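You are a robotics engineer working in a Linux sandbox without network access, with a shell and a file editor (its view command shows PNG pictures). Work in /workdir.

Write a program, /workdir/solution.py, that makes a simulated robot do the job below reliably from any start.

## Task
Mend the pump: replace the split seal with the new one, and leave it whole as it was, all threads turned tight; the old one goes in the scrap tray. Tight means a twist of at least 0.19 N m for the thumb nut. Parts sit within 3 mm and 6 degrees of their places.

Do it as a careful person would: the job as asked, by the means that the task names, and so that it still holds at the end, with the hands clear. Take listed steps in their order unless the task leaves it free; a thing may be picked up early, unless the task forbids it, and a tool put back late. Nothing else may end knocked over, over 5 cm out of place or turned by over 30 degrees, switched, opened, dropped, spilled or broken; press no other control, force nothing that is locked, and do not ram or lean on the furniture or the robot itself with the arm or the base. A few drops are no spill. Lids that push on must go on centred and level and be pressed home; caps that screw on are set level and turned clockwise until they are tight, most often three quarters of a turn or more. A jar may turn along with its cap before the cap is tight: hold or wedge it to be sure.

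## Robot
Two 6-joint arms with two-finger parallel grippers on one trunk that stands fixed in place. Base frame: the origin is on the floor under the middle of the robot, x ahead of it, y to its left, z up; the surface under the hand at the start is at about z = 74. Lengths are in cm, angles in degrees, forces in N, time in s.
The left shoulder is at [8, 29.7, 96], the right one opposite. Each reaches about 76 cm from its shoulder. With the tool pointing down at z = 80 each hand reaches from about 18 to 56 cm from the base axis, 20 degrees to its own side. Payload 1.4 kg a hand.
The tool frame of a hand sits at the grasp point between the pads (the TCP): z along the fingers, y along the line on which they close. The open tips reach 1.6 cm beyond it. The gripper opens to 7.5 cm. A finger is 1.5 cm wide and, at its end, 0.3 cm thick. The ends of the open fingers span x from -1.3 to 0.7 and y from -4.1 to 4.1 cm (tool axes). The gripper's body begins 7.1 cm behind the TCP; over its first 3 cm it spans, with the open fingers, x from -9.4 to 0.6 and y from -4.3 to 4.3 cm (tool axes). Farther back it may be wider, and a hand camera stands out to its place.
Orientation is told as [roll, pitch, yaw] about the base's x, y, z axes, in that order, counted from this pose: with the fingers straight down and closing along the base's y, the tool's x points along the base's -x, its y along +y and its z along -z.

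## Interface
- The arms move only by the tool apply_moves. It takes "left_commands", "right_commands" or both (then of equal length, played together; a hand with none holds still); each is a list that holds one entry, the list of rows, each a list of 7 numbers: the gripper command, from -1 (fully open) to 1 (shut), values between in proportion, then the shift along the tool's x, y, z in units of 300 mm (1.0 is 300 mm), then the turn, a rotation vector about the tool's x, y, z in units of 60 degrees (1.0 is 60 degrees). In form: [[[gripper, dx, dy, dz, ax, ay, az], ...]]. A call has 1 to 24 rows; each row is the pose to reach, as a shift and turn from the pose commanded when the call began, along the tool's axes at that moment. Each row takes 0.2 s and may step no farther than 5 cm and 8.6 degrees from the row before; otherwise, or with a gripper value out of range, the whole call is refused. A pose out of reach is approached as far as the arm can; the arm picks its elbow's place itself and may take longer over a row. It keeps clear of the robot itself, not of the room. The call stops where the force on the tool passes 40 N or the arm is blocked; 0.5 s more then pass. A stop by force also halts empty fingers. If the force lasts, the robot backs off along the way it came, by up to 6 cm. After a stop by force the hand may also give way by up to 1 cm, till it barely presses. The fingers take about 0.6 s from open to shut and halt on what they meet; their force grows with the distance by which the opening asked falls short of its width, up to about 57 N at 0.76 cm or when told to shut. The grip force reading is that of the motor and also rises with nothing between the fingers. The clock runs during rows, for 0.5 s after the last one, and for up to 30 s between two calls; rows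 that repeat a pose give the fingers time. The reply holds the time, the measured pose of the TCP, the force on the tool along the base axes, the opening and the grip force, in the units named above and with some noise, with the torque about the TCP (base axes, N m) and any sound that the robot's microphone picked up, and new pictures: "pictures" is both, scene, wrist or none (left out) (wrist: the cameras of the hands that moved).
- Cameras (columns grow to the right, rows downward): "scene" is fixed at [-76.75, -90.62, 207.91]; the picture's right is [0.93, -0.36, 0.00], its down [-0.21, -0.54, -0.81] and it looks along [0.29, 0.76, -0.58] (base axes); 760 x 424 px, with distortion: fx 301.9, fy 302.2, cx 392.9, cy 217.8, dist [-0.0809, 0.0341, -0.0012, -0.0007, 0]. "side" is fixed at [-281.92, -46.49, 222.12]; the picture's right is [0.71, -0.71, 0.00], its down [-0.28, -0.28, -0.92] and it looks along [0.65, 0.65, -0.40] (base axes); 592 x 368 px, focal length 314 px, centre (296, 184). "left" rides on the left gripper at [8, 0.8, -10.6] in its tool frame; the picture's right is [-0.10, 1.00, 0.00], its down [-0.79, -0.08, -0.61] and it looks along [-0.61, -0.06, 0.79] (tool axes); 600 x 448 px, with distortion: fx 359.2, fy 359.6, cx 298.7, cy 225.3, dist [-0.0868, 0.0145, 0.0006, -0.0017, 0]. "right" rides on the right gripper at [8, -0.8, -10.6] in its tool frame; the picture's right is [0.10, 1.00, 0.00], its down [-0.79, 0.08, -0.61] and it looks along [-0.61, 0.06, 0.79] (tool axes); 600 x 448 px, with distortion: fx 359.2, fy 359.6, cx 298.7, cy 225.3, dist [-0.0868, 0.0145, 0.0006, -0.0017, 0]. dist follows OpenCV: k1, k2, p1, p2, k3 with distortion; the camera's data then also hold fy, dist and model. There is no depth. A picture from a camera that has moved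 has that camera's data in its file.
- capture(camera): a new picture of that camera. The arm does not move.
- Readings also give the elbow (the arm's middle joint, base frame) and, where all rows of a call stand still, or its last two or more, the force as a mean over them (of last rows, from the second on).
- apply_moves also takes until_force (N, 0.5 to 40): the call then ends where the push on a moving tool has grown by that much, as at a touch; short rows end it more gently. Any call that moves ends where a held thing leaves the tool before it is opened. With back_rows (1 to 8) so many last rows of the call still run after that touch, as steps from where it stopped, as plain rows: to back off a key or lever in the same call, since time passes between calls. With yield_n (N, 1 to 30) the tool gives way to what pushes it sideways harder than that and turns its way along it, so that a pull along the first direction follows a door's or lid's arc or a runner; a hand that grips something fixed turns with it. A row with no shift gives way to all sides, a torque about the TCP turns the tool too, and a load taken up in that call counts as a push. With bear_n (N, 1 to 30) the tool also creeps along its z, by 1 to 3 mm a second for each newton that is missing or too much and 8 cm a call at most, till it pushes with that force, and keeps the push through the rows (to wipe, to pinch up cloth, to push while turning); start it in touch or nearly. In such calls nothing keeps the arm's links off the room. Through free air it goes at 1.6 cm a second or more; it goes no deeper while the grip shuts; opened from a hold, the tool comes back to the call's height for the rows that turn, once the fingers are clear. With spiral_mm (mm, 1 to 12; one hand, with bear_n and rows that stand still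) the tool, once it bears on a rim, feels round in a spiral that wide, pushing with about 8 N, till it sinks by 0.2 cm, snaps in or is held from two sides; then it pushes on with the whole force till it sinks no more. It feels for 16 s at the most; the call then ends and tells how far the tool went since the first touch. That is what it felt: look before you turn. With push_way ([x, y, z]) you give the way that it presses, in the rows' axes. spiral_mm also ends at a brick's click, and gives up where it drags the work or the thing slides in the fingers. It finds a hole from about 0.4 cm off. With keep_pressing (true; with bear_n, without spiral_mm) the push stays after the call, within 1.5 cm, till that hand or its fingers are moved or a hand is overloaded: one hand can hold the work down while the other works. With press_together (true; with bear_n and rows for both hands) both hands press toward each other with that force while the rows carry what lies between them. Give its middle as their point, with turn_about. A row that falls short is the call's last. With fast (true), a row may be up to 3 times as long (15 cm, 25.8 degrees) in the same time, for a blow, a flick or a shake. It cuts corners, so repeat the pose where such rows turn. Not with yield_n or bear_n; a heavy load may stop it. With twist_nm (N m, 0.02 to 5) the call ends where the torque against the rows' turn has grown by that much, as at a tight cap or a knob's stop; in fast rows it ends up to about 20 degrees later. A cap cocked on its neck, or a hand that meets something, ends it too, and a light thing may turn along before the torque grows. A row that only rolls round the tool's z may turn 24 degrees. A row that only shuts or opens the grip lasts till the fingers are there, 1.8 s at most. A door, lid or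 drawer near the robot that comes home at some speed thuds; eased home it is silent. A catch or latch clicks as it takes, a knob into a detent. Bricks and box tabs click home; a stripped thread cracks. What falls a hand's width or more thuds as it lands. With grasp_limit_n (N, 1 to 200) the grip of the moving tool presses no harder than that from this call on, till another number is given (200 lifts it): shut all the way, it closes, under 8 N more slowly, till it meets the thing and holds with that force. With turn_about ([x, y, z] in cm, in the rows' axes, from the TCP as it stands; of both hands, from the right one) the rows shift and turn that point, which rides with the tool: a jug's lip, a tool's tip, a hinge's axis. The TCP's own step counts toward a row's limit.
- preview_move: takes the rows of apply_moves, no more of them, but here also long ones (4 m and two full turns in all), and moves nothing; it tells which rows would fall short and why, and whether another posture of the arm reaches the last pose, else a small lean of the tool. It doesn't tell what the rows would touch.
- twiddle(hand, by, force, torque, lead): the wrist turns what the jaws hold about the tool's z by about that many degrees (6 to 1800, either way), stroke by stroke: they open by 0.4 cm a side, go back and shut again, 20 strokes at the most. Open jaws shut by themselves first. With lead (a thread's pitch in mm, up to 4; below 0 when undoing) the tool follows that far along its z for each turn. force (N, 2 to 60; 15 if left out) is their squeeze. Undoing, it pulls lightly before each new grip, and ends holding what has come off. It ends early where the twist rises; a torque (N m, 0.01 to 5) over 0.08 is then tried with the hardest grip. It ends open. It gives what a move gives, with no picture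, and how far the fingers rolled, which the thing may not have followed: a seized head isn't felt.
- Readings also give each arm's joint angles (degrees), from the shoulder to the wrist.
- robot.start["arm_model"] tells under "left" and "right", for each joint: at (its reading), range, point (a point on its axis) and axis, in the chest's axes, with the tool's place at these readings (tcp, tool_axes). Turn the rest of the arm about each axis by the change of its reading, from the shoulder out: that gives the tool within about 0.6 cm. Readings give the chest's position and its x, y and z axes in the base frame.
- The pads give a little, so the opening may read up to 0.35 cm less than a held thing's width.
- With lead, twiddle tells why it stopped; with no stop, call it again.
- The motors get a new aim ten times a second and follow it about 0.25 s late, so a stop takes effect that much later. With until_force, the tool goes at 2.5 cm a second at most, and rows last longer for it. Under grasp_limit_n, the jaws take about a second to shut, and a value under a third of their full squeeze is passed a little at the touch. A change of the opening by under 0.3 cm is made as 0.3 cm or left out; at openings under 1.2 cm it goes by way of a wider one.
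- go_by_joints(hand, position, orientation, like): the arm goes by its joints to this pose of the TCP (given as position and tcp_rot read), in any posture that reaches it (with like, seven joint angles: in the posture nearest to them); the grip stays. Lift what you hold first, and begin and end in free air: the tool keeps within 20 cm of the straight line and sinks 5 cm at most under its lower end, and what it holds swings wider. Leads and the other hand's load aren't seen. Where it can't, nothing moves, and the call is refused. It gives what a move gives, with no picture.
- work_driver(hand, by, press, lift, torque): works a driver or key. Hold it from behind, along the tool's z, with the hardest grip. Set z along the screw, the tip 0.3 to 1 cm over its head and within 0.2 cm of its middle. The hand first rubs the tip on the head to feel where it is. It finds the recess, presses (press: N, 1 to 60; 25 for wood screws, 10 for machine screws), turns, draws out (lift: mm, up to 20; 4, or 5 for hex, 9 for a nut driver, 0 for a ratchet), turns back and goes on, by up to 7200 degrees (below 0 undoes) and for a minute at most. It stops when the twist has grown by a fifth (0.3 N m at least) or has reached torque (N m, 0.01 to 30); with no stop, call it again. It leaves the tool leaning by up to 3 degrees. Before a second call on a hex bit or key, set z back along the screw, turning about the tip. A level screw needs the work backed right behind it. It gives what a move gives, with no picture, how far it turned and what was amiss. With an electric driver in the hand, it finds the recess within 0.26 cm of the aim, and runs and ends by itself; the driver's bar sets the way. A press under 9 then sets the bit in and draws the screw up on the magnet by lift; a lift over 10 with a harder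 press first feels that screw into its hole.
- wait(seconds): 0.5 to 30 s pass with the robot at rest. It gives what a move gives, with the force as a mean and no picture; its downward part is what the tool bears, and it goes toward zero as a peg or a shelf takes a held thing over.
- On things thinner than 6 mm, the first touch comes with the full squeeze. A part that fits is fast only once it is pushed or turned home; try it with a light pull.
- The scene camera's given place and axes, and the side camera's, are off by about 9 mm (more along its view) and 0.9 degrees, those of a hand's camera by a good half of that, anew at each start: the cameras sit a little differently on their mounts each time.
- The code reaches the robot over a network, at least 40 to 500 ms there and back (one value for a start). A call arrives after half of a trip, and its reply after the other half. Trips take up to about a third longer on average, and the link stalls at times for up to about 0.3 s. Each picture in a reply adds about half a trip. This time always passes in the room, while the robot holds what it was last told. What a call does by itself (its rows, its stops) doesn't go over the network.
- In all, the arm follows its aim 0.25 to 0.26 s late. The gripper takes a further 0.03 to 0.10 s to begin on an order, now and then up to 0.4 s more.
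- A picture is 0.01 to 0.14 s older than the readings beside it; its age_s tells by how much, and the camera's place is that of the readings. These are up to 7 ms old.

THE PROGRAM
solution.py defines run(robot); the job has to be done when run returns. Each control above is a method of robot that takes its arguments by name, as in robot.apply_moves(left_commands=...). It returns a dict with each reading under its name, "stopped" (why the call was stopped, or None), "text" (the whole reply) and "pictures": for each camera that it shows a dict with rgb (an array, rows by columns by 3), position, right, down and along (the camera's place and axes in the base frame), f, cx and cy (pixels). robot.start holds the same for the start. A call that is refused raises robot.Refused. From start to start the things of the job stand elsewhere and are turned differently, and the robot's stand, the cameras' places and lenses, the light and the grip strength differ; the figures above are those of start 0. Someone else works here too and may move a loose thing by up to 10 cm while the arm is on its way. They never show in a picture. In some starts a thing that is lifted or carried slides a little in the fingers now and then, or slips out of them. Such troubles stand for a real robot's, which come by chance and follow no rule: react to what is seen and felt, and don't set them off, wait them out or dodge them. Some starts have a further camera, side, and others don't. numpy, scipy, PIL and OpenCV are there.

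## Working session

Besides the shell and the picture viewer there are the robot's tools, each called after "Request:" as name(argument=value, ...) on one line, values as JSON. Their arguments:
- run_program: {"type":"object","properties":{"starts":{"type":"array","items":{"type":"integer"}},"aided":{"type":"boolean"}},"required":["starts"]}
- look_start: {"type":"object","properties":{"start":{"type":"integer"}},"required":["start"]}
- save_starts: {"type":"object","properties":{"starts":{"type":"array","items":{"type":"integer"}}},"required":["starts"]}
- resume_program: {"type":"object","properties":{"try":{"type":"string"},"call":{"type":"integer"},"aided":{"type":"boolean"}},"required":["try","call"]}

Start 0 reads:
time_s: 0.0
left_position: [30.67, 25.13, 102.4]
left_tcp_rot: [-0.3, -0.8, 0.0]
left_contact_force: [0.9, 0.6, -0.2]
left_wrist_torque: [0.01, 0.0, -0.02]
left_gripper_width: 7.5
left_gripper_force: 0.1
left_joint angles: [9.5, 4.9, 0.0, 89.3, 84.9, 89.9, 9.4]
left_elbow: [10.21, 29.31, 122.3]
right_position: [40.25, -30.06, 88.49]
right_tcp_rot: [-0.7, -1.4, 0.7]
right_contact_force: [0.2, 0.2, -0.4]
right_wrist_torque: [0.01, 0.01, -0.01]
right_gripper_width: 7.5
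right_gripper_force: 0.0
right_joint angles: [0.3, 26.6, 0.0, 93.2, 58.8, 90.7, -0.4]
right_elbow: [19.8, -29.89, 119.59]
chest position: [-0.0, 0.0, 96.0]
chest axes: [[1.0, 0.0, 0.0], [0.0, 1.0, 0.0], [0.0, 0.0, 1.0]]
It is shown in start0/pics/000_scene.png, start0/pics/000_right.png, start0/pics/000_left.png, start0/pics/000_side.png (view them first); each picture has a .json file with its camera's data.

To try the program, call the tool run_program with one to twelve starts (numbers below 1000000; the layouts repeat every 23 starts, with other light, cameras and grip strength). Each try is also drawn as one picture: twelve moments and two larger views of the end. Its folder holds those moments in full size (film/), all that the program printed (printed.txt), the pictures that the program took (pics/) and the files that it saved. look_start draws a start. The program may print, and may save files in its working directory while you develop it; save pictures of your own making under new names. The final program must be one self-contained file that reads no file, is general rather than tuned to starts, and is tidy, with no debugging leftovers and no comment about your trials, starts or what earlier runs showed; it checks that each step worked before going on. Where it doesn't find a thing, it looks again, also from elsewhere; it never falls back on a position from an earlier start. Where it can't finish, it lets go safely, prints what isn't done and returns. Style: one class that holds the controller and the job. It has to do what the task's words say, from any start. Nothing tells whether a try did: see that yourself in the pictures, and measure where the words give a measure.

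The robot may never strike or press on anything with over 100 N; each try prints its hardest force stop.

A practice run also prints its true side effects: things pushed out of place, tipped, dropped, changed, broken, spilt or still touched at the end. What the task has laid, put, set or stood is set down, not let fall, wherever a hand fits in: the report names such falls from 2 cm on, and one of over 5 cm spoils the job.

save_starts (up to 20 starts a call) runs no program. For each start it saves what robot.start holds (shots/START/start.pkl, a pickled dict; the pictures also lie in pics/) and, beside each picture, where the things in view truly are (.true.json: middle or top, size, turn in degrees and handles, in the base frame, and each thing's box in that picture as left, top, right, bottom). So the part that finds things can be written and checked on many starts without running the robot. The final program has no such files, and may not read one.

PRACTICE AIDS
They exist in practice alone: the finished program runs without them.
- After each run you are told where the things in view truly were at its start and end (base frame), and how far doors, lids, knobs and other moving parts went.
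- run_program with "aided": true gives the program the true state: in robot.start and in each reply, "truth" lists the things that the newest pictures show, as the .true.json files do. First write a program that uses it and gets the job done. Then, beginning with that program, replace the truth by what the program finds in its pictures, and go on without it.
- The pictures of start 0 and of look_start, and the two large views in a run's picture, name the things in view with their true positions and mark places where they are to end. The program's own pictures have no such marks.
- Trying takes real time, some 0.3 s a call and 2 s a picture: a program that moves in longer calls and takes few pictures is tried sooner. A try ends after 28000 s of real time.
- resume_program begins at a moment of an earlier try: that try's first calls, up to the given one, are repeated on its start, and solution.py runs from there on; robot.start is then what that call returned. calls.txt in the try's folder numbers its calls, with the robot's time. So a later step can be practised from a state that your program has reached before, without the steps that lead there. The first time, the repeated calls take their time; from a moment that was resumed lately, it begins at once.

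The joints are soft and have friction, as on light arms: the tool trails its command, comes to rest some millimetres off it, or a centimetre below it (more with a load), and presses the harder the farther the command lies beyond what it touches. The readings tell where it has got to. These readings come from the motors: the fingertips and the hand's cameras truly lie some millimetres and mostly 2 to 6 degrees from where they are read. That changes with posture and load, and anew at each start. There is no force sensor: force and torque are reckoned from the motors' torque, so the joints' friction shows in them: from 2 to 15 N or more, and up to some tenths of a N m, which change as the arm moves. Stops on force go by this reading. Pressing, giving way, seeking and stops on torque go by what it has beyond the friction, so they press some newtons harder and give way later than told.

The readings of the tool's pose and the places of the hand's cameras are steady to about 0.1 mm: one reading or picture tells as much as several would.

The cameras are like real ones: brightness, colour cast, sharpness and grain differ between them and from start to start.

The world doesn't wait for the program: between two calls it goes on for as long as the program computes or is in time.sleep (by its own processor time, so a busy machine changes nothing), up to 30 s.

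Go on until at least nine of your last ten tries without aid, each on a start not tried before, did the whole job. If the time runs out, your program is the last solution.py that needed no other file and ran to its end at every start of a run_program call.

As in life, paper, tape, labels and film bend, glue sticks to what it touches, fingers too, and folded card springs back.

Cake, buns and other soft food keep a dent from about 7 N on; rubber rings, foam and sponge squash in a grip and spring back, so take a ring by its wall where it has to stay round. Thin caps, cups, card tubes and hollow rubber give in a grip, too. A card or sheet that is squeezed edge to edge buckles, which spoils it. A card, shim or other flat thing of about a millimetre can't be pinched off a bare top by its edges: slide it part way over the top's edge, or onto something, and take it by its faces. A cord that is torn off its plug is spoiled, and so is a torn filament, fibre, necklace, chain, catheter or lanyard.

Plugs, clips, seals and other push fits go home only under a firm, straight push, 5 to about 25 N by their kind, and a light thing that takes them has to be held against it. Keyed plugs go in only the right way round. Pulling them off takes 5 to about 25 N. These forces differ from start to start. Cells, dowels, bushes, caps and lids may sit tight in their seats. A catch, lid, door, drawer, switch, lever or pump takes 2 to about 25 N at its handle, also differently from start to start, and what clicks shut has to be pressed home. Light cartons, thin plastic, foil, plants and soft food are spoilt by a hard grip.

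```bash
cd /workdir; ls -laR . | head -50; cat start0/pics/*.json | head -150; nproc; free -g; python3 -V; pip list 2>/dev/null
```

```text
.:
total 16
drwxr-xr-x  4 agent agent 4096 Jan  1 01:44 .
drwxr-xr-x 22 root  root  4096 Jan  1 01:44 ..
drwxr-xr-x  2 agent agent 4096 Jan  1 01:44 pics
drwxr-xr-x  3 agent agent 4096 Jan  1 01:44 start0

./pics:
total 8
drwxr-xr-x 2 agent agent 4096 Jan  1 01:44 .
drwxr-xr-x 4 agent agent 4096 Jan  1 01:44 ..

./start0:
total 12
drwxr-xr-x 3 agent agent 4096 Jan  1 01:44 .
drwxr-xr-x 4 agent agent 4096 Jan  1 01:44 ..
drwxr-xr-x 2 agent agent 4096 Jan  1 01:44 pics

./start0/pics:
total 1668
drwxr-xr-x 2 agent agent   4096 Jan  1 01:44 .
drwxr-xr-x 3 agent agent   4096 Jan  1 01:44 ..
-rw-r--r-- 1 agent agent    277 Jan  1  1970 000_left.json
-rw-r--r-- 1 agent agent 363233 Jan  1  1970 000_left.png
-rw-r--r-- 1 agent agent    275 Jan  1  1970 000_right.json
-rw-r--r-- 1 agent agent 389906 Jan  1  1970 000_right.png
-rw-r--r-- 1 agent agent    277 Jan  1  1970 000_scene.json
-rw-r--r-- 1 agent agent 542840 Jan  1  1970 000_scene.png
-rw-r--r-- 1 agent agent    198 Jan  1  1970 000_side.json
-rw-r--r-- 1 agent agent 380919 Jan  1  1970 000_side.png
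{"position": [22.42, 25.97, 112.94], "right": [0.0978, 0.9952, -0.0028], "down": [0.7784, -0.0747, 0.6233], "along": [0.6202, -0.0632, -0.7819], "f": 359.2, "cx": 298.7, "cy": 225.3, "fy": 359.6, "dist": [-0.0868, 0.0145, 0.0006, -0.0017, 0], "model": "radial", "age_s": 0.031}{"position": [32.06, -30.79, 99.02], "right": [-0.1087, 0.994, -0.0135], "down": [0.7709, 0.0929, 0.6301], "along": [0.6275, 0.0581, -0.7764], "f": 359.2, "cx": 298.7, "cy": 225.3, "fy": 359.6, "dist": [-0.0868, 0.0145, 0.0006, -0.0017, 0], "model": "radial", "age_s": 0.016}{"position": [-76.75, -90.62, 207.91], "right": [0.9347, -0.3553, 0.0], "down": [-0.206, -0.5418, -0.8149], "along": [0.2895, 0.7617, -0.5796], "f": 301.9, "cx": 392.9, "cy": 217.8, "fy": 302.2, "dist": [-0.0809, 0.0341, -0.0012, -0.0007, 0], "model": "radial", "age_s": 0.036}{"position": [-281.92, -46.49, 222.12], "right": [0.7053, -0.709, 0.0], "down": [-0.2823, -0.2809, -0.9173], "along": [0.6503, 0.6469, -0.3982], "f": 314.2, "cx": 296.0, "cy": 184.0, "age_s": 0.021}2
               total        used        free      shared  buff/cache   available
Mem:               3           0           3           0           0           3
Swap:              0           0           0
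Python 3.13.15
```

View /workdir/start0/pics/000_scene.png

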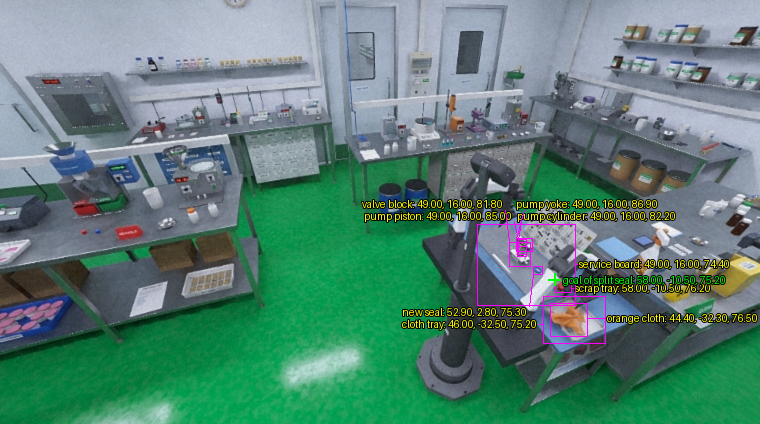

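View /workdir/start0/pics/000_right.png

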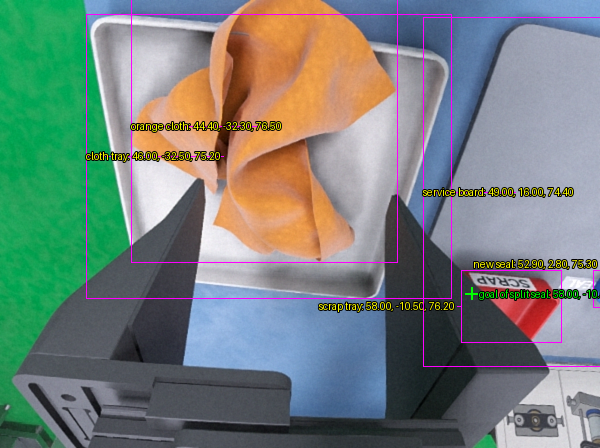

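View /workdir/start0/pics/000_left.png

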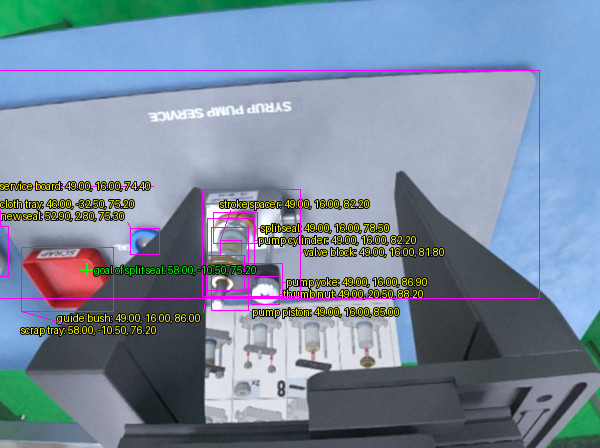

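View /workdir/start0/pics/000_side.png

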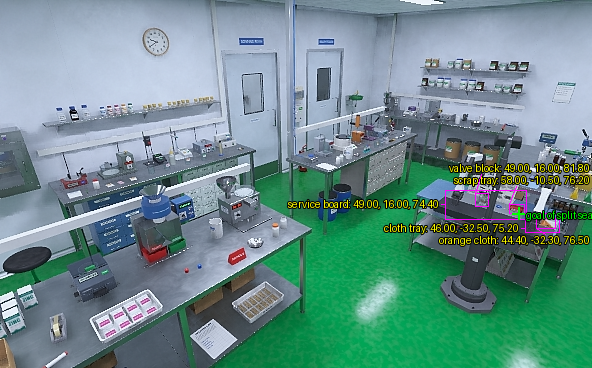

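Request:
save_starts(starts=[0,1,2,3,4,5,6,7,8,9,10,11,12,13,14,15,16,17,18,19])

```text
shots/0: start.pkl, pics/000_scene.true.json, pics/000_right.true.json, pics/000_left.true.json, pics/000_side.true.json
shots/1: start.pkl, pics/000_scene.true.json, pics/000_right.true.json, pics/000_left.true.json, pics/000_side.true.json
shots/2: start.pkl, pics/000_scene.true.json, pics/000_right.true.json, pics/000_left.true.json, pics/000_side.true.json
shots/3: start.pkl, pics/000_scene.true.json, pics/000_right.true.json, pics/000_left.true.json, pics/000_side.true.json
shots/4: start.pkl, pics/000_scene.true.json, pics/000_right.true.json, pics/000_left.true.json, pics/000_side.true.json
shots/5: start.pkl, pics/000_scene.true.json, pics/000_right.true.json, pics/000_left.true.json, pics/000_side.true.json
shots/6: start.pkl, pics/000_scene.true.json, pics/000_right.true.json, pics/000_left.true.json, pics/000_side.true.json
shots/7: start.pkl, pics/000_scene.true.json, pics/000_right.true.json, pics/000_left.true.json, pics/000_side.true.json
shots/8: start.pkl, pics/000_scene.true.json, pics/000_right.true.json, pics/000_left.true.json, pics/000_side.true.json
shots/9: start.pkl, pics/000_scene.true.json, pics/000_right.true.json, pics/000_left.true.json, pics/000_side.true.json
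shots/10: start.pkl, pics/000_scene.true.json, pics/000_right.true.json, pics/000_left.true.json, pics/000_side.true.json
shots/11: start.pkl, pics/000_scene.true.json, pics/000_right.true.json, pics/000_left.true.json, pics/000_side.true.json
shots/12: start.pkl, pics/000_scene.true.json, pics/000_right.true.json, pics/000_left.true.json, pics/000_side.true.json
shots/13: start.pkl, pics/000_scene.true.json, pics/000_right.true.json, pics/000_left.true.json, pics/000_side.true.json
shots/14: start.pkl, pics/000_scene.true.json, pics/000_right.true.json, pics/000_left.true.json, pics/000_side.true.json
shots/15: start.pkl, pics/000_scene.true.json, pics/000_right.true.json, pics/000_left.true.json, pics/000_side.true.json
shots/16: start.pkl, pics/000_scene.true.json, pics/000_right.true.json, pics/000_left.true.json, pics/000_side.true.json
shots/17: start.pkl, pics/000_scene.true.json, pics/000_right.true.json, pics/000_left.true.json, pics/000_side.true.json
shots/18: start.pkl, pics/000_scene.true.json, pics/000_right.true.json, pics/000_left.true.json, pics/000_side.true.json
shots/19: start.pkl, pics/000_scene.true.json, pics/000_right.true.json, pics/000_left.true.json, pics/000_side.true.json
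```

```bash
cd /workdir; ls shots shots/0 shots/0/pics; cat shots/0/pics/000_left.true.json; echo; python3 -c "
import pickle
d=pickle.load(open('shots/0/start.pkl','rb'))
for k,v in d.items():
    if k=='pictures':
        for c,p in v.items(): print(c,{a:(b if a!='rgb' else b.shape) for a,b in p.items()})
    else: print(k,':',v)
"
```

```text
shots:
0
1
10
11
12
13
14
15
16
17
18
19
2
3
4
5
6
7
8
9

shots/0:
pics
start.pkl

shots/0/pics:
000_left.json
000_left.png
000_left.true.json
000_right.json
000_right.png
000_right.true.json
000_scene.json
000_scene.png
000_scene.true.json
000_side.json
000_side.png
000_side.true.json
{"time_s": 0.0, "things": [{"name": "new seal", "centre": [52.9, 2.8, 75.3], "size": [5.2, 5.2, 1.0], "yaw": 132.0, "tilt": 0, "foot_top_z": [74.8, 75.8], "box": [130, 228, 159, 254]}, {"name": "pump cylinder", "centre": [49.0, 16.0, 82.2], "size": [4.6, 4.6, 6.4], "yaw": -90.0, "tilt": 0, "foot_top_z": [79.0, 85.4], "box": [207, 218, 254, 265]}, {"name": "pump piston", "centre": [49.0, 16.0, 85.0], "size": [3.5, 3.5, 10.4], "yaw": -90.0, "tilt": 0, "foot_top_z": [79.8, 90.2], "box": [211, 227, 248, 310]}, {"name": "stroke spacer", "centre": [49.0, 16.0, 82.2], "size": [2.2, 2.2, 1.6], "yaw": -90.0, "tilt": 0, "foot_top_z": [81.4, 83.0], "box": [220, 240, 241, 255]}, {"name": "guide bush", "centre": [49.0, 16.0, 86.0], "size": [4.6, 4.6, 2.4], "yaw": -90.0, "tilt": 0, "foot_top_z": [84.8, 87.2], "box": [207, 255, 244, 290]}, {"name": "pump yoke", "centre": [49.0, 16.0, 86.9], "size": [11.8, 3.4, 1.0], "yaw": -90.0, "tilt": 0, "foot_top_z": [86.4, 87.4], "box": [206, 263, 282, 297]}, {"name": "thumb nut", "centre": [49.0, 20.5, 88.2], "size": [2.7, 2.7, 1.6], "yaw": -90.0, "tilt": 0, "foot_top_z": [87.4, 89.0], "box": [251, 276, 279, 304]}, {"name":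 "split seal", "centre": [49.0, 16.0, 78.5], "size": [5.2, 5.2, 1.0], "yaw": -90.0, "tilt": 0, "foot_top_z": [78.0, 79.0], "box": [213, 212, 257, 243]}, {"name": "scrap tray", "top": [58.0, -10.5, 75.2], "size": [9.6, 8.6], "yaw": -90.0}, {"name": "orange cloth", "centre": [44.4, -32.3, 76.5], "corners": [[44.2, -42.6, 74.9], [53.1, -28.5, 74.7], [38.3, -24.0, 74.5], [33.2, -31.7, 76.9]], "top_z": 80.4, "own_corners": [[53.0, -29.8, 74.5], [51.2, -36.8, 74.5], [47.8, -36.5, 75.0], [38.3, -24.0, 74.5]], "lies_open": 0.26}, {"name": "cloth tray", "centre": [46.0, -32.5, 75.2], "size": [22.0, 21.0, 2.5], "yaw": -90.0, "tilt": 0, "foot_top_z": [74.0, 76.5], "box": [-16, 226, 8, 276]}, {"name": "scrap tray", "centre": [58.0, -10.5, 76.2], "size": [11.0, 10.0, 2.8], "yaw": -90.0, "tilt": 0, "foot_top_z": [74.8, 77.6], "box": [21, 247, 113, 311]}, {"name": "valve block", "centre": [49.0, 16.0, 81.8], "size": [15.6, 7.2, 14.0], "yaw": -90.0, "tilt": 0, "foot_top_z": [74.8, 88.8], "box": [202, 189, 300, 296]}, {"name": "service board", "centre": [49.0, 16.0, 74.4], "size": [68.0, 32.0, 0.8], "yaw": -90.0, "tilt": 0, "foot_top_z": [74.0, 74.8], "box": [-16, 70, 539, 298]}]}
stopped : None
text : time_s: 0.0
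left_position: [30.67, 25.13, 102.4]
left_tcp_rot: [-0.3, -0.8, 0.0]
left_contact_force: [0.9, 0.6, -0.2]
left_wrist_torque: [0.01, 0.0, -0.02]
left_gripper_width: 7.5
left_gripper_force: 0.1
left_joint angles: [9.5, 4.9, 0.0, 89.3, 84.9, 89.9, 9.4]
left_elbow: [10.21, 29.31, 122.3]
right_position: [40.25, -30.06, 88.49]
right_tcp_rot: [-0.7, -1.4, 0.7]
right_contact_force: [0.2, 0.2, -0.4]
right_wrist_torque: [0.01, 0.01, -0.01]
right_gripper_width: 7.5
right_gripper_force: 0.0
right_joint angles: [0.3, 26.6, 0.0, 93.2, 58.8, 90.7, -0.4]
right_elbow: [19.8, -29.89, 119.59]
chest position: [-0.0, 0.0, 96.0]
chest axes: [[1.0, 0.0, 0.0], [0.0, 1.0, 0.0], [0.0, 0.0, 1.0]]
time_s : 0.0
left_position : [30.67, 25.13, 102.4]
left_tcp_rot : [-0.3, -0.8, 0.0]
left_contact_force : [0.9, 0.6, -0.2]
left_wrist_torque : [0.01, 0.0, -0.02]
left_gripper_width : 7.5
left_gripper_force : 0.1
left_joint angles : [9.5, 4.9, 0.0, 89.3, 84.9, 89.9, 9.4]
left_elbow : [10.21, 29.31, 122.3]
right_position : [40.25, -30.06, 88.49]
right_tcp_rot : [-0.7, -1.4, 0.7]
right_contact_force : [0.2, 0.2, -0.4]
right_wrist_torque : [0.01, 0.01, -0.01]
right_gripper_width : 7.5
right_gripper_force : 0.0
right_joint angles : [0.3, 26.6, 0.0, 93.2, 58.8, 90.7, -0.4]
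right_elbow : [19.8, -29.89, 119.59]
chest position : [-0.0, 0.0, 96.0]
chest axes : [[1.0, 0.0, 0.0], [0.0, 1.0, 0.0], [0.0, 0.0, 1.0]]
scene {'position': array([-76.75, -90.62, 207.91]), 'right': array([ 0.9347, -0.3553,  0.    ]), 'down': array([-0.206 , -0.5418, -0.8149]), 'along': array([ 0.2895,  0.7617, -0.5796]), 'f': 301.9, 'cx': 392.9, 'cy': 217.8, 'fy': 302.2, 'dist': array([-0.0809,  0.0341, -0.0012, -0.0007,  0.    ]), 'model': 'radial', 'age_s': 0.036, 'rgb': (424, 760, 3)}
right {'position': array([ 32.06, -30.79,  99.02]), 'right': array([-0.1087,  0.994 , -0.0135]), 'down': array([0.7709, 0.0929, 0.6301]), 'along': array([ 0.6275,  0.0581, -0.7764]), 'f': 359.2, 'cx': 298.7, 'cy': 225.3, 'fy': 359.6, 'dist': array([-0.0868,  0.0145,  0.0006, -0.0017,  0.    ]), 'model': 'radial', 'age_s': 0.016, 'rgb': (448, 600, 3)}
left {'position': array([ 22.42,  25.97, 112.94]), 'right': array([ 0.0978,  0.9952, -0.0028]), 'down': array([ 0.7784, -0.0747,  0.6233]), 'along': array([ 0.6202, -0.0632, -0.7819]), 'f': 359.2, 'cx': 298.7, 'cy': 225.3, 'fy': 359.6, 'dist': array([-0.0868,  0.0145,  0.0006, -0.0017,  0.    ]), 'model': 'radial', 'age_s': 0.031, 'rgb': (448, 600, 3)}
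side {'position': array([-281.92,  -46.49,  222.12]), 'right': array([ 0.7053, -0.709 ,  0.    ]), 'down': array([-0.2823, -0.2809, -0.9173]), 'along': array([ 0.6503,  0.6469, -0.3982]), 'f': 314.2, 'cx': 296.0, 'cy': 184.0, 'age_s': 0.021, 'rgb': (368, 592, 3)}
arm_model : {'left': {'at': [9.46, 4.86, 0.01, 89.34, 84.94, 89.87, 9.45], 'range': [[-148.0, 173.0], [-88.0, 118.0], [0.0, 0.0], [2.0, 175.0], [-88.0, 88.0], [2.0, 178.0], [-118.0, 118.0]], 'point': [[6.0, 30.0, -4.09], [7.97, 29.67, 0.0], [7.97, 29.67, 0.0], [10.18, 29.3, 26.31], [34.71, 25.21, 30.5], [38.72, 24.55, 23.15], [34.87, 25.18, 19.57]], 'axis': [[0.0, 0.0, -1.0], [0.1644, 0.9864, 0.0], [0.0, 0.0, 0.0], [0.1644, 0.9864, 0.0], [0.1644, 0.9864, 0.0], [0.9863, -0.1644, 0.015], [-0.0144, 0.0047, 0.9999]], 'slides': [False, False, False, False, False, False, False], 'tcp': [30.66, 25.12, 6.4], 'tool_axes': [[-0.9999, 0.0002, -0.0144], [0.0003, 1.0, -0.0047], [0.0144, -0.0047, -0.9999]]}, 'right': {'at': [0.27, 26.58, 0.0, 93.25, 58.75, 90.67, -0.4], 'range': [[-148.0, 173.0], [-88.0, 118.0], [0.0, 0.0], [2.0, 175.0], [-88.0, 88.0], [2.0, 178.0], [-118.0, 118.0]], 'point': [[6.0, -30.0, -4.09], [8.0, -29.99, 0.0], [8.0, -29.99, 0.0], [19.81, -29.93, 23.61], [44.05, -29.82, 16.63], [48.18, -29.8, 9.33], [44.32, -29.86, 5.7]], 'axis': [[0.0, 0.0, 1.0], [-0.0048, 1.0, 0.0], [0.0, 0.0, 0.0], [-0.0048, 1.0, 0.0], [-0.0048, 1.0, 0.0], [-0.9997, -0.0048, -0.0248], [0.0248, -0.0115, -0.9996]], 'slides': [False, False, False, False, False, False, False], 'tcp': [40.25, -30.06, -7.5], 'tool_axes': [[-0.9996, -0.0117, -0.0247], [-0.0114, 0.9999, -0.0118], [0.0248, -0.0115, -0.9996]]}}
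```

```bash
cd /workdir; python3 -c "
import json,glob,pickle
for s in range(20):
    T={}
    for f in glob.glob(f'shots/{s}/pics/*.true.json'):
        for t in json.load(open(f))['things']:
            if 'centre' in t: T[t['name']]=t
    d=pickle.load(open(f'shots/{s}/start.pkl','rb'))
    print('---',s,d['left_position'],d['left_tcp_rot'],d['right_position'],d['right_tcp_rot'],d['chest position'],list(d['pictures']))
    for n,t in sorted(T.items()):
        print('   ',n,t['centre'],t.get('size'),t.get('yaw'))
"
```

```text
--- 0 [30.67, 25.13, 102.4] [-0.3, -0.8, 0.0] [40.25, -30.06, 88.49] [-0.7, -1.4, 0.7] [-0.0, 0.0, 96.0] ['scene', 'right', 'left', 'side']
    cloth tray [46.0, -32.5, 75.2] [22.0, 21.0, 2.5] -90.0
    guide bush [49.0, 16.0, 86.0] [4.6, 4.6, 2.4] -90.0
    new seal [52.9, 2.8, 75.3] [5.2, 5.2, 1.0] 132.0
    orange cloth [44.4, -32.3, 76.5] None None
    pump cylinder [49.0, 16.0, 82.2] [4.6, 4.6, 6.4] -90.0
    pump piston [49.0, 16.0, 85.0] [3.5, 3.5, 10.4] -90.0
    pump yoke [49.0, 16.0, 86.9] [11.8, 3.4, 1.0] -90.0
    scrap tray [58.0, -10.5, 76.2] [11.0, 10.0, 2.8] -90.0
    service board [49.0, 16.0, 74.4] [68.0, 32.0, 0.8] -90.0
    split seal [49.0, 16.0, 78.5] [5.2, 5.2, 1.0] -90.0
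    stroke spacer [49.0, 16.0, 82.2] [2.2, 2.2, 1.6] -90.0
    thumb nut [49.0, 20.5, 88.2] [2.7, 2.7, 1.6] -90.0
    valve block [49.0, 16.0, 81.8] [15.6, 7.2, 14.0] -90.0
--- 1 [27.68, 18.42, 102.43] [-0.8, 0.1, -0.3] [40.04, -30.23, 88.49] [-0.6, -0.9, 0.3] [-0.01, -0.0, 96.0] ['scene', 'right', 'left', 'side']
    cloth tray [36.0, -37.5, 75.2] [22.0, 21.0, 2.5] -90.0
    guide bush [39.0, 11.0, 86.0] [4.6, 4.6, 2.4] -90.0
    mailer leaflet [50.8, -36.1, 53.3] [42.0, 19.3, 26.5] 0.0
    new seal [44.6, -1.6, 75.3] [5.2, 5.2, 1.0] 174.0
    orange cloth [34.4, -37.3, 76.5] None None
    pump cylinder [39.0, 11.0, 82.2] [4.6, 4.6, 6.4] -90.0
    pump piston [39.0, 11.0, 85.0] [3.5, 3.5, 10.4] -90.0
    pump yoke [39.0, 11.0, 86.9] [11.8, 3.4, 1.0] -90.0
    scrap tray [48.0, -15.5, 76.2] [11.0, 10.0, 2.8] -90.0
    service board [39.0, 11.0, 74.4] [68.0, 32.0, 0.8] -90.0
    split seal [39.0, 11.0, 78.5] [5.2, 5.2, 1.0] -90.0
    stroke spacer [39.0, 11.0, 82.2] [2.2, 2.2, 1.6] -90.0
    thumb nut [39.0, 6.5, 88.2] [2.7, 2.7, 1.6] -90.0
    valve block [39.0, 11.0, 81.8] [15.6, 7.2, 14.0] -90.0
--- 2 [29.2, 16.74, 102.41] [0.5, -0.8, -0.3] [25.52, -10.41, 102.43] [-0.1, -0.9, 0.1] [-0.0, 0.01, 96.01] ['scene', 'right', 'left', 'side']
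    cloth tray [46.0, -37.5, 75.2] [22.0, 21.0, 2.5] -90.0
    guide bush [49.0, 11.0, 86.0] [4.6, 4.6, 2.4] -90.0
    new seal [54.8, -2.0, 75.3] [5.2, 5.2, 1.0] -26.0
    orange cloth [44.4, -37.4, 76.5] None None
    pump cylinder [49.0, 11.0, 82.2] [4.6, 4.6, 6.4] -90.0
    pump piston [49.0, 11.0, 85.0] [3.5, 3.5, 10.4] -90.0
    pump yoke [49.0, 11.0, 86.9] [11.8, 3.4, 1.0] -90.0
    scrap tray [58.0, -15.5, 76.2] [11.0, 10.0, 2.8] -90.0
    service board [49.0, 11.0, 74.4] [68.0, 32.0, 0.8] -90.0
    split seal [49.0, 11.0, 78.5] [5.2, 5.2, 1.0] -90.0
    stroke spacer [49.0, 11.0, 82.2] [2.2, 2.2, 1.6] -90.0
    thumb nut [49.0, 6.5, 88.2] [2.7, 2.7, 1.6] -90.0
    valve block [49.0, 11.0, 81.8] [15.6, 7.2, 14.0] -90.0
--- 3 [26.05, 8.02, 102.52] [-0.9, -0.1, -0.2] [25.22, -10.51, 102.55] [1.3, -0.5, 0.2] [0.0, 0.01, 95.99] ['scene', 'right', 'left', 'side']
    guide bush [44.0, 1.0, 86.0] [4.6, 4.6, 2.4] -90.0
    new seal [52.9, -3.1, 75.3] [5.2, 5.2, 1.0] -5.0
    pump cylinder [44.0, 1.0, 82.2] [4.6, 4.6, 6.4] -90.0
    pump piston [44.0, 1.0, 85.0] [3.5, 3.5, 10.4] -90.0
    pump yoke [44.0, 1.0, 86.9] [11.8, 3.4, 1.0] -90.0
    scrap tray [53.0, -25.5, 76.2] [11.0, 10.0, 2.8] -90.0
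    service board [44.0, 1.0, 74.4] [68.0, 32.0, 0.8] -90.0
    split seal [44.0, 1.0, 78.5] [5.2, 5.2, 1.0] -90.0
    stroke spacer [44.0, 1.0, 82.2] [2.2, 2.2, 1.6] -90.0
    thumb nut [44.0, -3.5, 88.2] [2.7, 2.7, 1.6] -90.0
    valve block [44.0, 1.0, 81.8] [15.6, 7.2, 14.0] -90.0
--- 4 [27.64, 18.64, 102.37] [-0.7, 0.2, -0.1] [39.9, -30.38, 88.49] [-0.5, -0.6, 0.1] [0.0, 0.01, 96.01] ['scene', 'right', 'left', 'side']
    cloth tray [41.0, -32.5, 75.2] [22.0, 21.0, 2.5] -90.0
    guide bush [44.0, 16.0, 86.0] [4.6, 4.6, 2.4] -90.0
    mailer leaflet [55.8, -31.1, 53.3] [42.0, 19.3, 26.5] 0.0
    new seal [55.3, 11.9, 75.3] [5.2, 5.2, 1.0] -96.0
    orange cloth [39.4, -32.3, 76.5] None None
    pump cylinder [44.0, 16.0, 82.2] [4.6, 4.6, 6.4] -90.0
    pump piston [44.0, 16.0, 85.0] [3.5, 3.5, 10.4] -90.0
    pump yoke [44.0, 16.0, 86.9] [11.8, 3.4, 1.0] -90.0
    scrap tray [53.0, -10.5, 76.2] [11.0, 10.0, 2.8] -90.0
    service board [44.0, 16.0, 74.4] [68.0, 32.0, 0.8] -90.0
    split seal [44.0, 16.0, 78.5] [5.2, 5.2, 1.0] -90.0
    stroke spacer [44.0, 16.0, 82.2] [2.2, 2.2, 1.6] -90.0
    thumb nut [44.0, 11.5, 88.2] [2.7, 2.7, 1.6] -90.0
    valve block [44.0, 16.0, 81.8] [15.6, 7.2, 14.0] -90.0
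--- 5 [27.52, 19.33, 102.34] [0.1, -0.6, 0.1] [26.23, -8.28, 102.45] [0.0, -0.9, 0.3] [0.02, -0.01, 96.0] ['scene', 'right', 'left', 'side']
    cloth tray [46.0, -37.5, 75.2] [22.0, 21.0, 2.5] -90.0
    guide bush [49.0, 11.0, 86.0] [4.6, 4.6, 2.4] -90.0
    new seal [48.2, -4.4, 75.3] [5.2, 5.2, 1.0] -69.0
    orange cloth [44.4, -37.4, 76.5] None None
    pump cylinder [49.0, 11.0, 82.2] [4.6, 4.6, 6.4] -90.0
    pump piston [49.0, 11.0, 85.0] [3.5, 3.5, 10.4] -90.0
    pump yoke [49.0, 11.0, 86.9] [11.8, 3.4, 1.0] -90.0
    scrap tray [58.0, -15.5, 76.2] [11.0, 10.0, 2.8] -90.0
    service board [49.0, 11.0, 74.4] [68.0, 32.0, 0.8] -90.0
    split seal [49.0, 11.0, 78.5] [5.2, 5.2, 1.0] -90.0
    stroke spacer [49.0, 11.0, 82.2] [2.2, 2.2, 1.6] -90.0
    thumb nut [49.0, 6.5, 88.2] [2.7, 2.7, 1.6] -90.0
    valve block [49.0, 11.0, 81.8] [15.6, 7.2, 14.0] -90.0
--- 6 [27.4, 18.88, 102.41] [-1.0, 0.0, -0.2] [26.2, -7.16, 102.47] [0.9, 0.2, 0.3] [0.0, 0.0, 95.99] ['scene', 'right', 'left', 'side']
    cloth tray [41.0, -32.5, 75.2] [22.0, 21.0, 2.5] -90.0
    guide bush [44.0, 16.0, 86.0] [4.6, 4.6, 2.4] -90.0
    new seal [45.5, -0.9, 75.3] [5.2, 5.2, 1.0] -94.0
    orange cloth [39.4, -32.4, 76.5] None None
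    pump cylinder [44.0, 16.0, 82.2] [4.6, 4.6, 6.4] -90.0
    pump piston [44.0, 16.0, 85.0] [3.5, 3.5, 10.4] -90.0
    pump yoke [44.0, 16.0, 86.9] [11.8, 3.4, 1.0] -90.0
    scrap tray [53.0, -10.5, 76.2] [11.0, 10.0, 2.8] -90.0
    service board [44.0, 16.0, 74.4] [68.0, 32.0, 0.8] -90.0
    split seal [44.0, 16.0, 78.5] [5.2, 5.2, 1.0] -90.0
    stroke spacer [44.0, 16.0, 82.2] [2.2, 2.2, 1.6] -90.0
    thumb nut [44.0, 11.5, 88.2] [2.7, 2.7, 1.6] -90.0
    valve block [44.0, 16.0, 81.8] [15.6, 7.2, 14.0] -90.0
--- 7 [29.71, 15.66, 102.43] [0.0, -0.6, -0.2] [26.08, -7.81, 102.5] [1.1, -0.1, 0.1] [-0.02, -0.0, 95.99] ['scene', 'right', 'left', 'side']
    guide bush [49.0, 6.0, 86.0] [4.6, 4.6, 2.4] -90.0
    new seal [46.4, -9.7, 75.3] [5.2, 5.2, 1.0] -166.0
    pump cylinder [49.0, 6.0, 82.2] [4.6, 4.6, 6.4] -90.0
    pump piston [49.0, 6.0, 85.0] [3.5, 3.5, 10.4] -90.0
    pump yoke [49.0, 6.0, 86.9] [11.8, 3.4, 1.0] -90.0
    scrap tray [58.0, -20.5, 76.2] [11.0, 10.0, 2.8] -90.0
    service board [49.0, 6.0, 74.4] [68.0, 32.0, 0.8] -90.0
    split seal [49.0, 6.0, 78.5] [5.2, 5.2, 1.0] -90.0
    stroke spacer [49.0, 6.0, 82.2] [2.2, 2.2, 1.6] -90.0
    thumb nut [49.0, 1.5, 88.2] [2.7, 2.7, 1.6] -90.0
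    valve block [49.0, 6.0, 81.8] [15.6, 7.2, 14.0] -90.0
--- 8 [29.79, 15.68, 102.44] [0.3, -0.8, -0.1] [28.36, -6.28, 102.12] [4.3, -5.3, -0.3] [0.02, -0.01, 95.99] ['scene', 'right', 'left', 'side']
    cloth tray [46.0, -37.5, 75.2] [22.0, 21.0, 2.5] -90.0
    guide bush [49.0, 11.0, 86.0] [4.6, 4.6, 2.4] -90.0
    new seal [47.8, -2.8, 75.3] [5.2, 5.2, 1.0] -120.0
    orange cloth [44.4, -37.4, 76.5] None None
    pump cylinder [49.0, 11.0, 82.2] [4.6, 4.6, 6.4] -90.0
    pump piston [49.0, 11.0, 85.0] [3.5, 3.5, 10.4] -90.0
    pump yoke [49.0, 11.0, 86.9] [11.8, 3.4, 1.0] -90.0
    scrap tray [58.0, -15.5, 76.2] [11.0, 10.0, 2.8] -90.0
    service board [49.0, 11.0, 74.4] [68.0, 32.0, 0.8] -90.0
    split seal [49.0, 11.0, 78.5] [5.2, 5.2, 1.0] -90.0
    stroke spacer [49.0, 11.0, 82.2] [2.2, 2.2, 1.6] -90.0
    thumb nut [49.0, 6.5, 88.2] [2.7, 2.7, 1.6] -90.0
    valve block [49.0, 11.0, 81.8] [15.6, 7.2, 14.0] -90.0
--- 9 [25.87, 9.64, 102.44] [-0.1, -1.1, -0.2] [29.85, -16.05, 102.79] [0.3, -1.8, 0.1] [0.0, 0.0, 96.0] ['scene', 'right', 'left', 'side']
    cloth tray [41.0, -47.5, 75.2] [22.0, 21.0, 2.5] -90.0
    guide bush [44.0, 1.0, 86.0] [4.6, 4.6, 2.4] -90.0
    new seal [49.7, -13.9, 75.3] [5.2, 5.2, 1.0] 113.0
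    orange cloth [39.4, -47.4, 76.5] None None
    pump cylinder [44.0, 1.0, 82.2] [4.6, 4.6, 6.4] -90.0
    pump piston [44.0, 1.0, 85.0] [3.5, 3.5, 10.4] -90.0
    pump yoke [44.0, 1.0, 86.9] [11.8, 3.4, 1.0] -90.0
    scrap tray [53.0, -25.5, 76.2] [11.0, 10.0, 2.8] -90.0
    service board [44.0, 1.0, 74.4] [68.0, 32.0, 0.8] -90.0
    split seal [44.0, 1.0, 78.5] [5.2, 5.2, 1.0] -90.0
    stroke spacer [44.0, 1.0, 82.2] [2.2, 2.2, 1.6] -90.0
    thumb nut [44.0, -3.5, 88.2] [2.7, 2.7, 1.6] -90.0
    valve block [44.0, 1.0, 81.8] [15.6, 7.2, 14.0] -90.0
--- 10 [30.5, 25.09, 102.33] [-0.6, -0.3, 0.1] [39.85, -30.04, 88.52] [0.6, -0.6, 0.2] [-0.0, -0.0, 96.01] ['scene', 'right', 'left', 'side']
    cloth tray [46.0, -27.5, 75.2] [22.0, 21.0, 2.5] -90.0
    guide bush [49.0, 21.0, 86.0] [4.6, 4.6, 2.4] -90.0
    new seal [58.9, 8.7, 75.3] [5.2, 5.2, 1.0] 143.0
    orange cloth [44.4, -27.3, 76.5] None None
    pump cylinder [49.0, 21.0, 82.2] [4.6, 4.6, 6.4] -90.0
    pump piston [49.0, 21.0, 85.0] [3.5, 3.5, 10.4] -90.0
    pump yoke [49.0, 21.0, 86.9] [11.8, 3.4, 1.0] -90.0
    scrap tray [58.0, -5.5, 76.2] [11.0, 10.0, 2.8] -90.0
    service board [49.0, 21.0, 74.4] [68.0, 32.0, 0.8] -90.0
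    split seal [49.0, 21.0, 78.5] [5.2, 5.2, 1.0] -90.0
    stroke spacer [49.0, 21.0, 82.2] [2.2, 2.2, 1.6] -90.0
    thumb nut [49.0, 16.5, 88.2] [2.7, 2.7, 1.6] -90.0
    valve block [49.0, 21.0, 81.8] [15.6, 7.2, 14.0] -90.0
--- 11 [27.92, 18.91, 102.36] [0.3, -0.9, -0.2] [26.6, -6.65, 102.42] [0.3, -0.7, 0.2] [0.0, 0.01, 95.98] ['scene', 'right', 'left', 'side']
    cloth tray [46.0, -32.5, 75.2] [22.0, 21.0, 2.5] -90.0
    guide bush [49.0, 16.0, 86.0] [4.6, 4.6, 2.4] -90.0
    new seal [58.4, 11.8, 75.3] [5.2, 5.2, 1.0] 25.0
    orange cloth [44.4, -32.4, 76.5] None None
    pump cylinder [49.0, 16.0, 82.2] [4.6, 4.6, 6.4] -90.0
    pump piston [49.0, 16.0, 85.0] [3.5, 3.5, 10.4] -90.0
    pump yoke [49.0, 16.0, 86.9] [11.8, 3.4, 1.0] -90.0
    scrap tray [58.0, -10.5, 76.2] [11.0, 10.0, 2.8] -90.0
    service board [49.0, 16.0, 74.4] [68.0, 32.0, 0.8] -90.0
    split seal [49.0, 16.0, 78.5] [5.2, 5.2, 1.0] -90.0
    stroke spacer [49.0, 16.0, 82.2] [2.2, 2.2, 1.6] -90.0
    thumb nut [49.0, 11.5, 88.2] [2.7, 2.7, 1.6] -90.0
    valve block [49.0, 16.0, 81.8] [15.6, 7.2, 14.0] -90.0
--- 12 [28.54, 27.21, 102.38] [-0.7, -0.4, 0.0] [39.88, -29.65, 88.48] [0.4, -0.6, 0.8] [-0.01, 0.0, 95.98] ['scene', 'right', 'left', 'side']
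    cloth tray [46.0, -27.5, 75.2] [22.0, 21.0, 2.5] -90.0
    guide bush [49.0, 21.0, 86.0] [4.6, 4.6, 2.4] -90.0
    new seal [51.4, 5.3, 75.3] [5.2, 5.2, 1.0] 146.0
    orange cloth [44.4, -27.3, 76.5] None None
    pump cylinder [49.0, 21.0, 82.2] [4.6, 4.6, 6.4] -90.0
    pump piston [49.0, 21.0, 85.0] [3.5, 3.5, 10.4] -90.0
    pump yoke [49.0, 21.0, 86.9] [11.8, 3.4, 1.0] -90.0
    scrap tray [58.0, -5.5, 76.2] [11.0, 10.0, 2.8] -90.0
    service board [49.0, 21.0, 74.4] [68.0, 32.0, 0.8] -90.0
    split seal [49.0, 21.0, 78.5] [5.2, 5.2, 1.0] -90.0
    stroke spacer [49.0, 21.0, 82.2] [2.2, 2.2, 1.6] -90.0
    thumb nut [49.0, 16.5, 88.2] [2.7, 2.7, 1.6] -90.0
    valve block [49.0, 21.0, 81.8] [15.6, 7.2, 14.0] -90.0
--- 13 [29.86, 25.13, 102.39] [-0.5, 1.4, -0.1] [39.73, -30.06, 88.43] [-0.7, -0.2, 0.6] [0.01, 0.0, 96.01] ['scene', 'right', 'left', 'side']
    cloth tray [41.0, -32.5, 75.2] [22.0, 21.0, 2.5] -90.0
    guide bush [44.0, 16.0, 86.0] [4.6, 4.6, 2.4] -90.0
    mailer leaflet [55.8, -31.1, 53.3] [42.0, 19.3, 26.5] 0.0
    new seal [48.8, 1.3, 75.3] [5.2, 5.2, 1.0] 8.0
    orange cloth [39.4, -32.3, 76.5] None None
    pump cylinder [44.0, 16.0, 82.2] [4.6, 4.6, 6.4] -90.0
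    pump piston [44.0, 16.0, 85.0] [3.5, 3.5, 10.4] -90.0
    pump yoke [44.0, 16.0, 86.9] [11.8, 3.4, 1.0] -90.0
    scrap tray [53.0, -10.5, 76.2] [11.0, 10.0, 2.8] -90.0
    service board [44.0, 16.0, 74.4] [68.0, 32.0, 0.8] -90.0
    split seal [44.0, 16.0, 78.5] [5.2, 5.2, 1.0] -90.0
    stroke spacer [44.0, 16.0, 82.2] [2.2, 2.2, 1.6] -90.0
    thumb nut [44.0, 20.5, 88.2] [2.7, 2.7, 1.6] -90.0
    valve block [44.0, 16.0, 81.8] [15.6, 7.2, 14.0] -90.0
--- 14 [29.36, 26.78, 102.37] [0.5, -0.7, -0.1] [39.72, -30.41, 88.42] [-0.7, -0.1, 0.2] [-0.01, -0.01, 96.02] ['scene', 'right', 'left', 'side']
    cloth tray [41.0, -27.5, 75.2] [22.0, 21.0, 2.5] -90.0
    guide bush [44.0, 21.0, 86.0] [4.6, 4.6, 2.4] -90.0
    mailer leaflet [55.8, -26.1, 53.3] [42.0, 19.3, 26.5] 0.0
    orange cloth [39.4, -27.3, 76.5] None None
    pump cylinder [44.0, 21.0, 82.2] [4.6, 4.6, 6.4] -90.0
    pump piston [44.0, 21.0, 85.0] [3.5, 3.5, 10.4] -90.0
    pump yoke [44.0, 21.0, 86.9] [11.8, 3.4, 1.0] -90.0
    scrap tray [53.0, -5.5, 76.2] [11.0, 10.0, 2.8] -90.0
    service board [44.0, 21.0, 74.4] [68.0, 32.0, 0.8] -90.0
    split seal [44.0, 21.0, 78.5] [5.2, 5.2, 1.0] -90.0
    stroke spacer [44.0, 21.0, 82.2] [2.2, 2.2, 1.6] -90.0
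    thumb nut [44.0, 16.5, 88.2] [2.7, 2.7, 1.6] -90.0
    valve block [44.0, 21.0, 81.8] [15.6, 7.2, 14.0] -90.0
--- 15 [25.39, 10.8, 102.4] [0.1, -1.0, -0.3] [25.74, -8.66, 102.52] [1.0, 0.1, 0.2] [0.0, 0.0, 95.99] ['scene', 'right', 'left', 'side']
    guide bush [39.0, 6.0, 86.0] [4.6, 4.6, 2.4] -90.0
    new seal [39.0, -10.1, 75.3] [5.2, 5.2, 1.0] -165.0
    orange cloth [34.4, -42.3, 76.5] None None
    pump cylinder [39.0, 6.0, 82.2] [4.6, 4.6, 6.4] -90.0
    pump leaflet [65.7, 4.1, 87.3] [42.0, 19.3, 26.5] -90.0
    pump piston [39.0, 6.0, 85.0] [3.5, 3.5, 10.4] -90.0
    pump yoke [39.0, 6.0, 86.9] [11.8, 3.4, 1.0] -90.0
    scrap tray [48.0, -20.5, 76.2] [11.0, 10.0, 2.8] -90.0
    service board [39.0, 6.0, 74.4] [68.0, 32.0, 0.8] -90.0
    split seal [39.0, 6.0, 78.5] [5.2, 5.2, 1.0] -90.0
    stroke spacer [39.0, 6.0, 82.2] [2.2, 2.2, 1.6] -90.0
    thumb nut [39.0, 1.5, 88.2] [2.7, 2.7, 1.6] -90.0
    valve block [39.0, 6.0, 81.8] [15.6, 7.2, 14.0] -90.0
--- 16 [27.87, 18.35, 102.4] [-0.8, -0.2, -0.1] [39.87, -29.72, 88.48] [0.5, -0.5, 0.6] [0.0, -0.02, 96.0] ['scene', 'right', 'left', 'side']
    cloth tray [41.0, -32.5, 75.2] [22.0, 21.0, 2.5] -90.0
    guide bush [44.0, 16.0, 86.0] [4.6, 4.6, 2.4] -90.0
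    mailer leaflet [55.8, -31.1, 53.3] [42.0, 19.3, 26.5] 0.0
    new seal [54.1, 8.4, 75.3] [5.2, 5.2, 1.0] -90.0
    orange cloth [39.4, -32.3, 76.5] None None
    pump cylinder [44.0, 16.0, 82.2] [4.6, 4.6, 6.4] -90.0
    pump piston [44.0, 16.0, 85.0] [3.5, 3.5, 10.4] -90.0
    pump yoke [44.0, 16.0, 86.9] [11.8, 3.4, 1.0] -90.0
    scrap tray [53.0, -10.5, 76.2] [11.0, 10.0, 2.8] -90.0
    service board [44.0, 16.0, 74.4] [68.0, 32.0, 0.8] -90.0
    split seal [44.0, 16.0, 78.5] [5.2, 5.2, 1.0] -90.0
    stroke spacer [44.0, 16.0, 82.2] [2.2, 2.2, 1.6] -90.0
    thumb nut [44.0, 11.5, 88.2] [2.7, 2.7, 1.6] -90.0
    valve block [44.0, 16.0, 81.8] [15.6, 7.2, 14.0] -90.0
--- 17 [29.9, 14.8, 102.47] [-0.7, -0.1, -0.1] [29.77, -14.94, 102.48] [0.8, -0.1, 0.1] [-0.0, 0.01, 96.0] ['scene', 'right', 'left', 'side']
    cloth tray [36.0, -42.5, 75.2] [22.0, 21.0, 2.5] -90.0
    guide bush [39.0, 6.0, 86.0] [4.6, 4.6, 2.4] -90.0
    new seal [47.8, -4.9, 75.3] [5.2, 5.2, 1.0] 38.0
    orange cloth [34.4, -42.3, 76.5] None None
    pump cylinder [39.0, 6.0, 82.2] [4.6, 4.6, 6.4] -90.0
    pump leaflet [65.9, 7.4, 87.3] [42.0, 19.3, 26.5] -91.0
    pump piston [39.0, 6.0, 85.0] [3.5, 3.5, 10.4] -90.0
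    pump yoke [39.0, 6.0, 86.9] [11.8, 3.4, 1.0] -90.0
    scrap tray [48.0, -20.5, 76.2] [11.0, 10.0, 2.8] -90.0
    service board [39.0, 6.0, 74.4] [68.0, 32.0, 0.8] -90.0
    split seal [39.0, 6.0, 78.5] [5.2, 5.2, 1.0] -90.0
    stroke spacer [39.0, 6.0, 82.2] [2.2, 2.2, 1.6] -90.0
    thumb nut [39.0, 1.5, 88.2] [2.7, 2.7, 1.6] -90.0
    valve block [39.0, 6.0, 81.8] [15.6, 7.2, 14.0] -90.0
--- 18 [27.45, 19.62, 102.39] [0.4, -0.8, 0.0] [26.11, -8.32, 102.4] [0.4, -0.5, 0.1] [0.01, -0.01, 95.99] ['scene', 'right', 'left', 'side']
    cloth tray [41.0, -37.5, 75.2] [22.0, 21.0, 2.5] -90.0
    guide bush [44.0, 11.0, 86.0] [4.6, 4.6, 2.4] -90.0
    new seal [41.3, -2.2, 75.3] [5.2, 5.2, 1.0] -2.0
    orange cloth [39.4, -37.4, 76.5] None None
    pump cylinder [44.0, 11.0, 82.2] [4.6, 4.6, 6.4] -90.0
    pump piston [44.0, 11.0, 85.0] [3.5, 3.5, 10.4] -90.0
    pump yoke [44.0, 11.0, 86.9] [11.8, 3.4, 1.0] -90.0
    scrap tray [53.0, -15.5, 76.2] [11.0, 10.0, 2.8] -90.0
    service board [44.0, 11.0, 74.4] [68.0, 32.0, 0.8] -90.0
    split seal [44.0, 11.0, 78.5] [5.2, 5.2, 1.0] -90.0
    stroke spacer [44.0, 11.0, 82.2] [2.2, 2.2, 1.6] -90.0
    thumb nut [44.0, 15.5, 88.2] [2.7, 2.7, 1.6] -90.0
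    valve block [44.0, 11.0, 81.8] [15.6, 7.2, 14.0] -90.0
--- 19 [28.01, 17.77, 102.38] [-0.4, 0.5, -0.4] [25.52, -10.22, 102.42] [0.1, -0.6, 0.2] [-0.0, -0.02, 95.99] ['scene', 'right', 'left', 'side']
    cloth tray [46.0, -37.5, 75.2] [22.0, 21.0, 2.5] -90.0
    guide bush [49.0, 11.0, 86.0] [4.6, 4.6, 2.4] -90.0
    new seal [51.4, -4.9, 75.3] [5.2, 5.2, 1.0] 12.0
    orange cloth [44.4, -37.3, 76.5] None None
    pump cylinder [49.0, 11.0, 82.2] [4.6, 4.6, 6.4] -90.0
    pump piston [49.0, 11.0, 85.0] [3.5, 3.5, 10.4] -90.0
    pump yoke [49.0, 11.0, 86.9] [11.8, 3.4, 1.0] -90.0
    scrap tray [58.0, -15.5, 76.2] [11.0, 10.0, 2.8] -90.0
    service board [49.0, 11.0, 74.4] [68.0, 32.0, 0.8] -90.0
    split seal [49.0, 11.0, 78.5] [5.2, 5.2, 1.0] -90.0
    stroke spacer [49.0, 11.0, 82.2] [2.2, 2.2, 1.6] -90.0
    thumb nut [49.0, 6.5, 88.2] [2.7, 2.7, 1.6] -90.0
    valve block [49.0, 11.0, 81.8] [15.6, 7.2, 14.0] -90.0
```

```bash
cd /workdir; python3 -c "
from PIL import Image
import numpy as np
for k in range(2):
    W=Image.new('RGB',(2000,1500))
    for i,s in enumerate(range(k*10,k*10+10)):
        for j,c in enumerate(['left','right']):
            im=Image.open(f'shots/{s}/pics/000_{c}.png').resize((400,299))
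            W.paste(im,((i%2)*1000+j*400,(i//2)*300))
        im=Image.open(f'shots/{s}/pics/000_scene.png').resize((200,112))
        W.paste(im,((i%2)*1000+800,(i//2)*300))
    W.save(f'pics/ov{k}.png')
"
```

```text
(no output)
```

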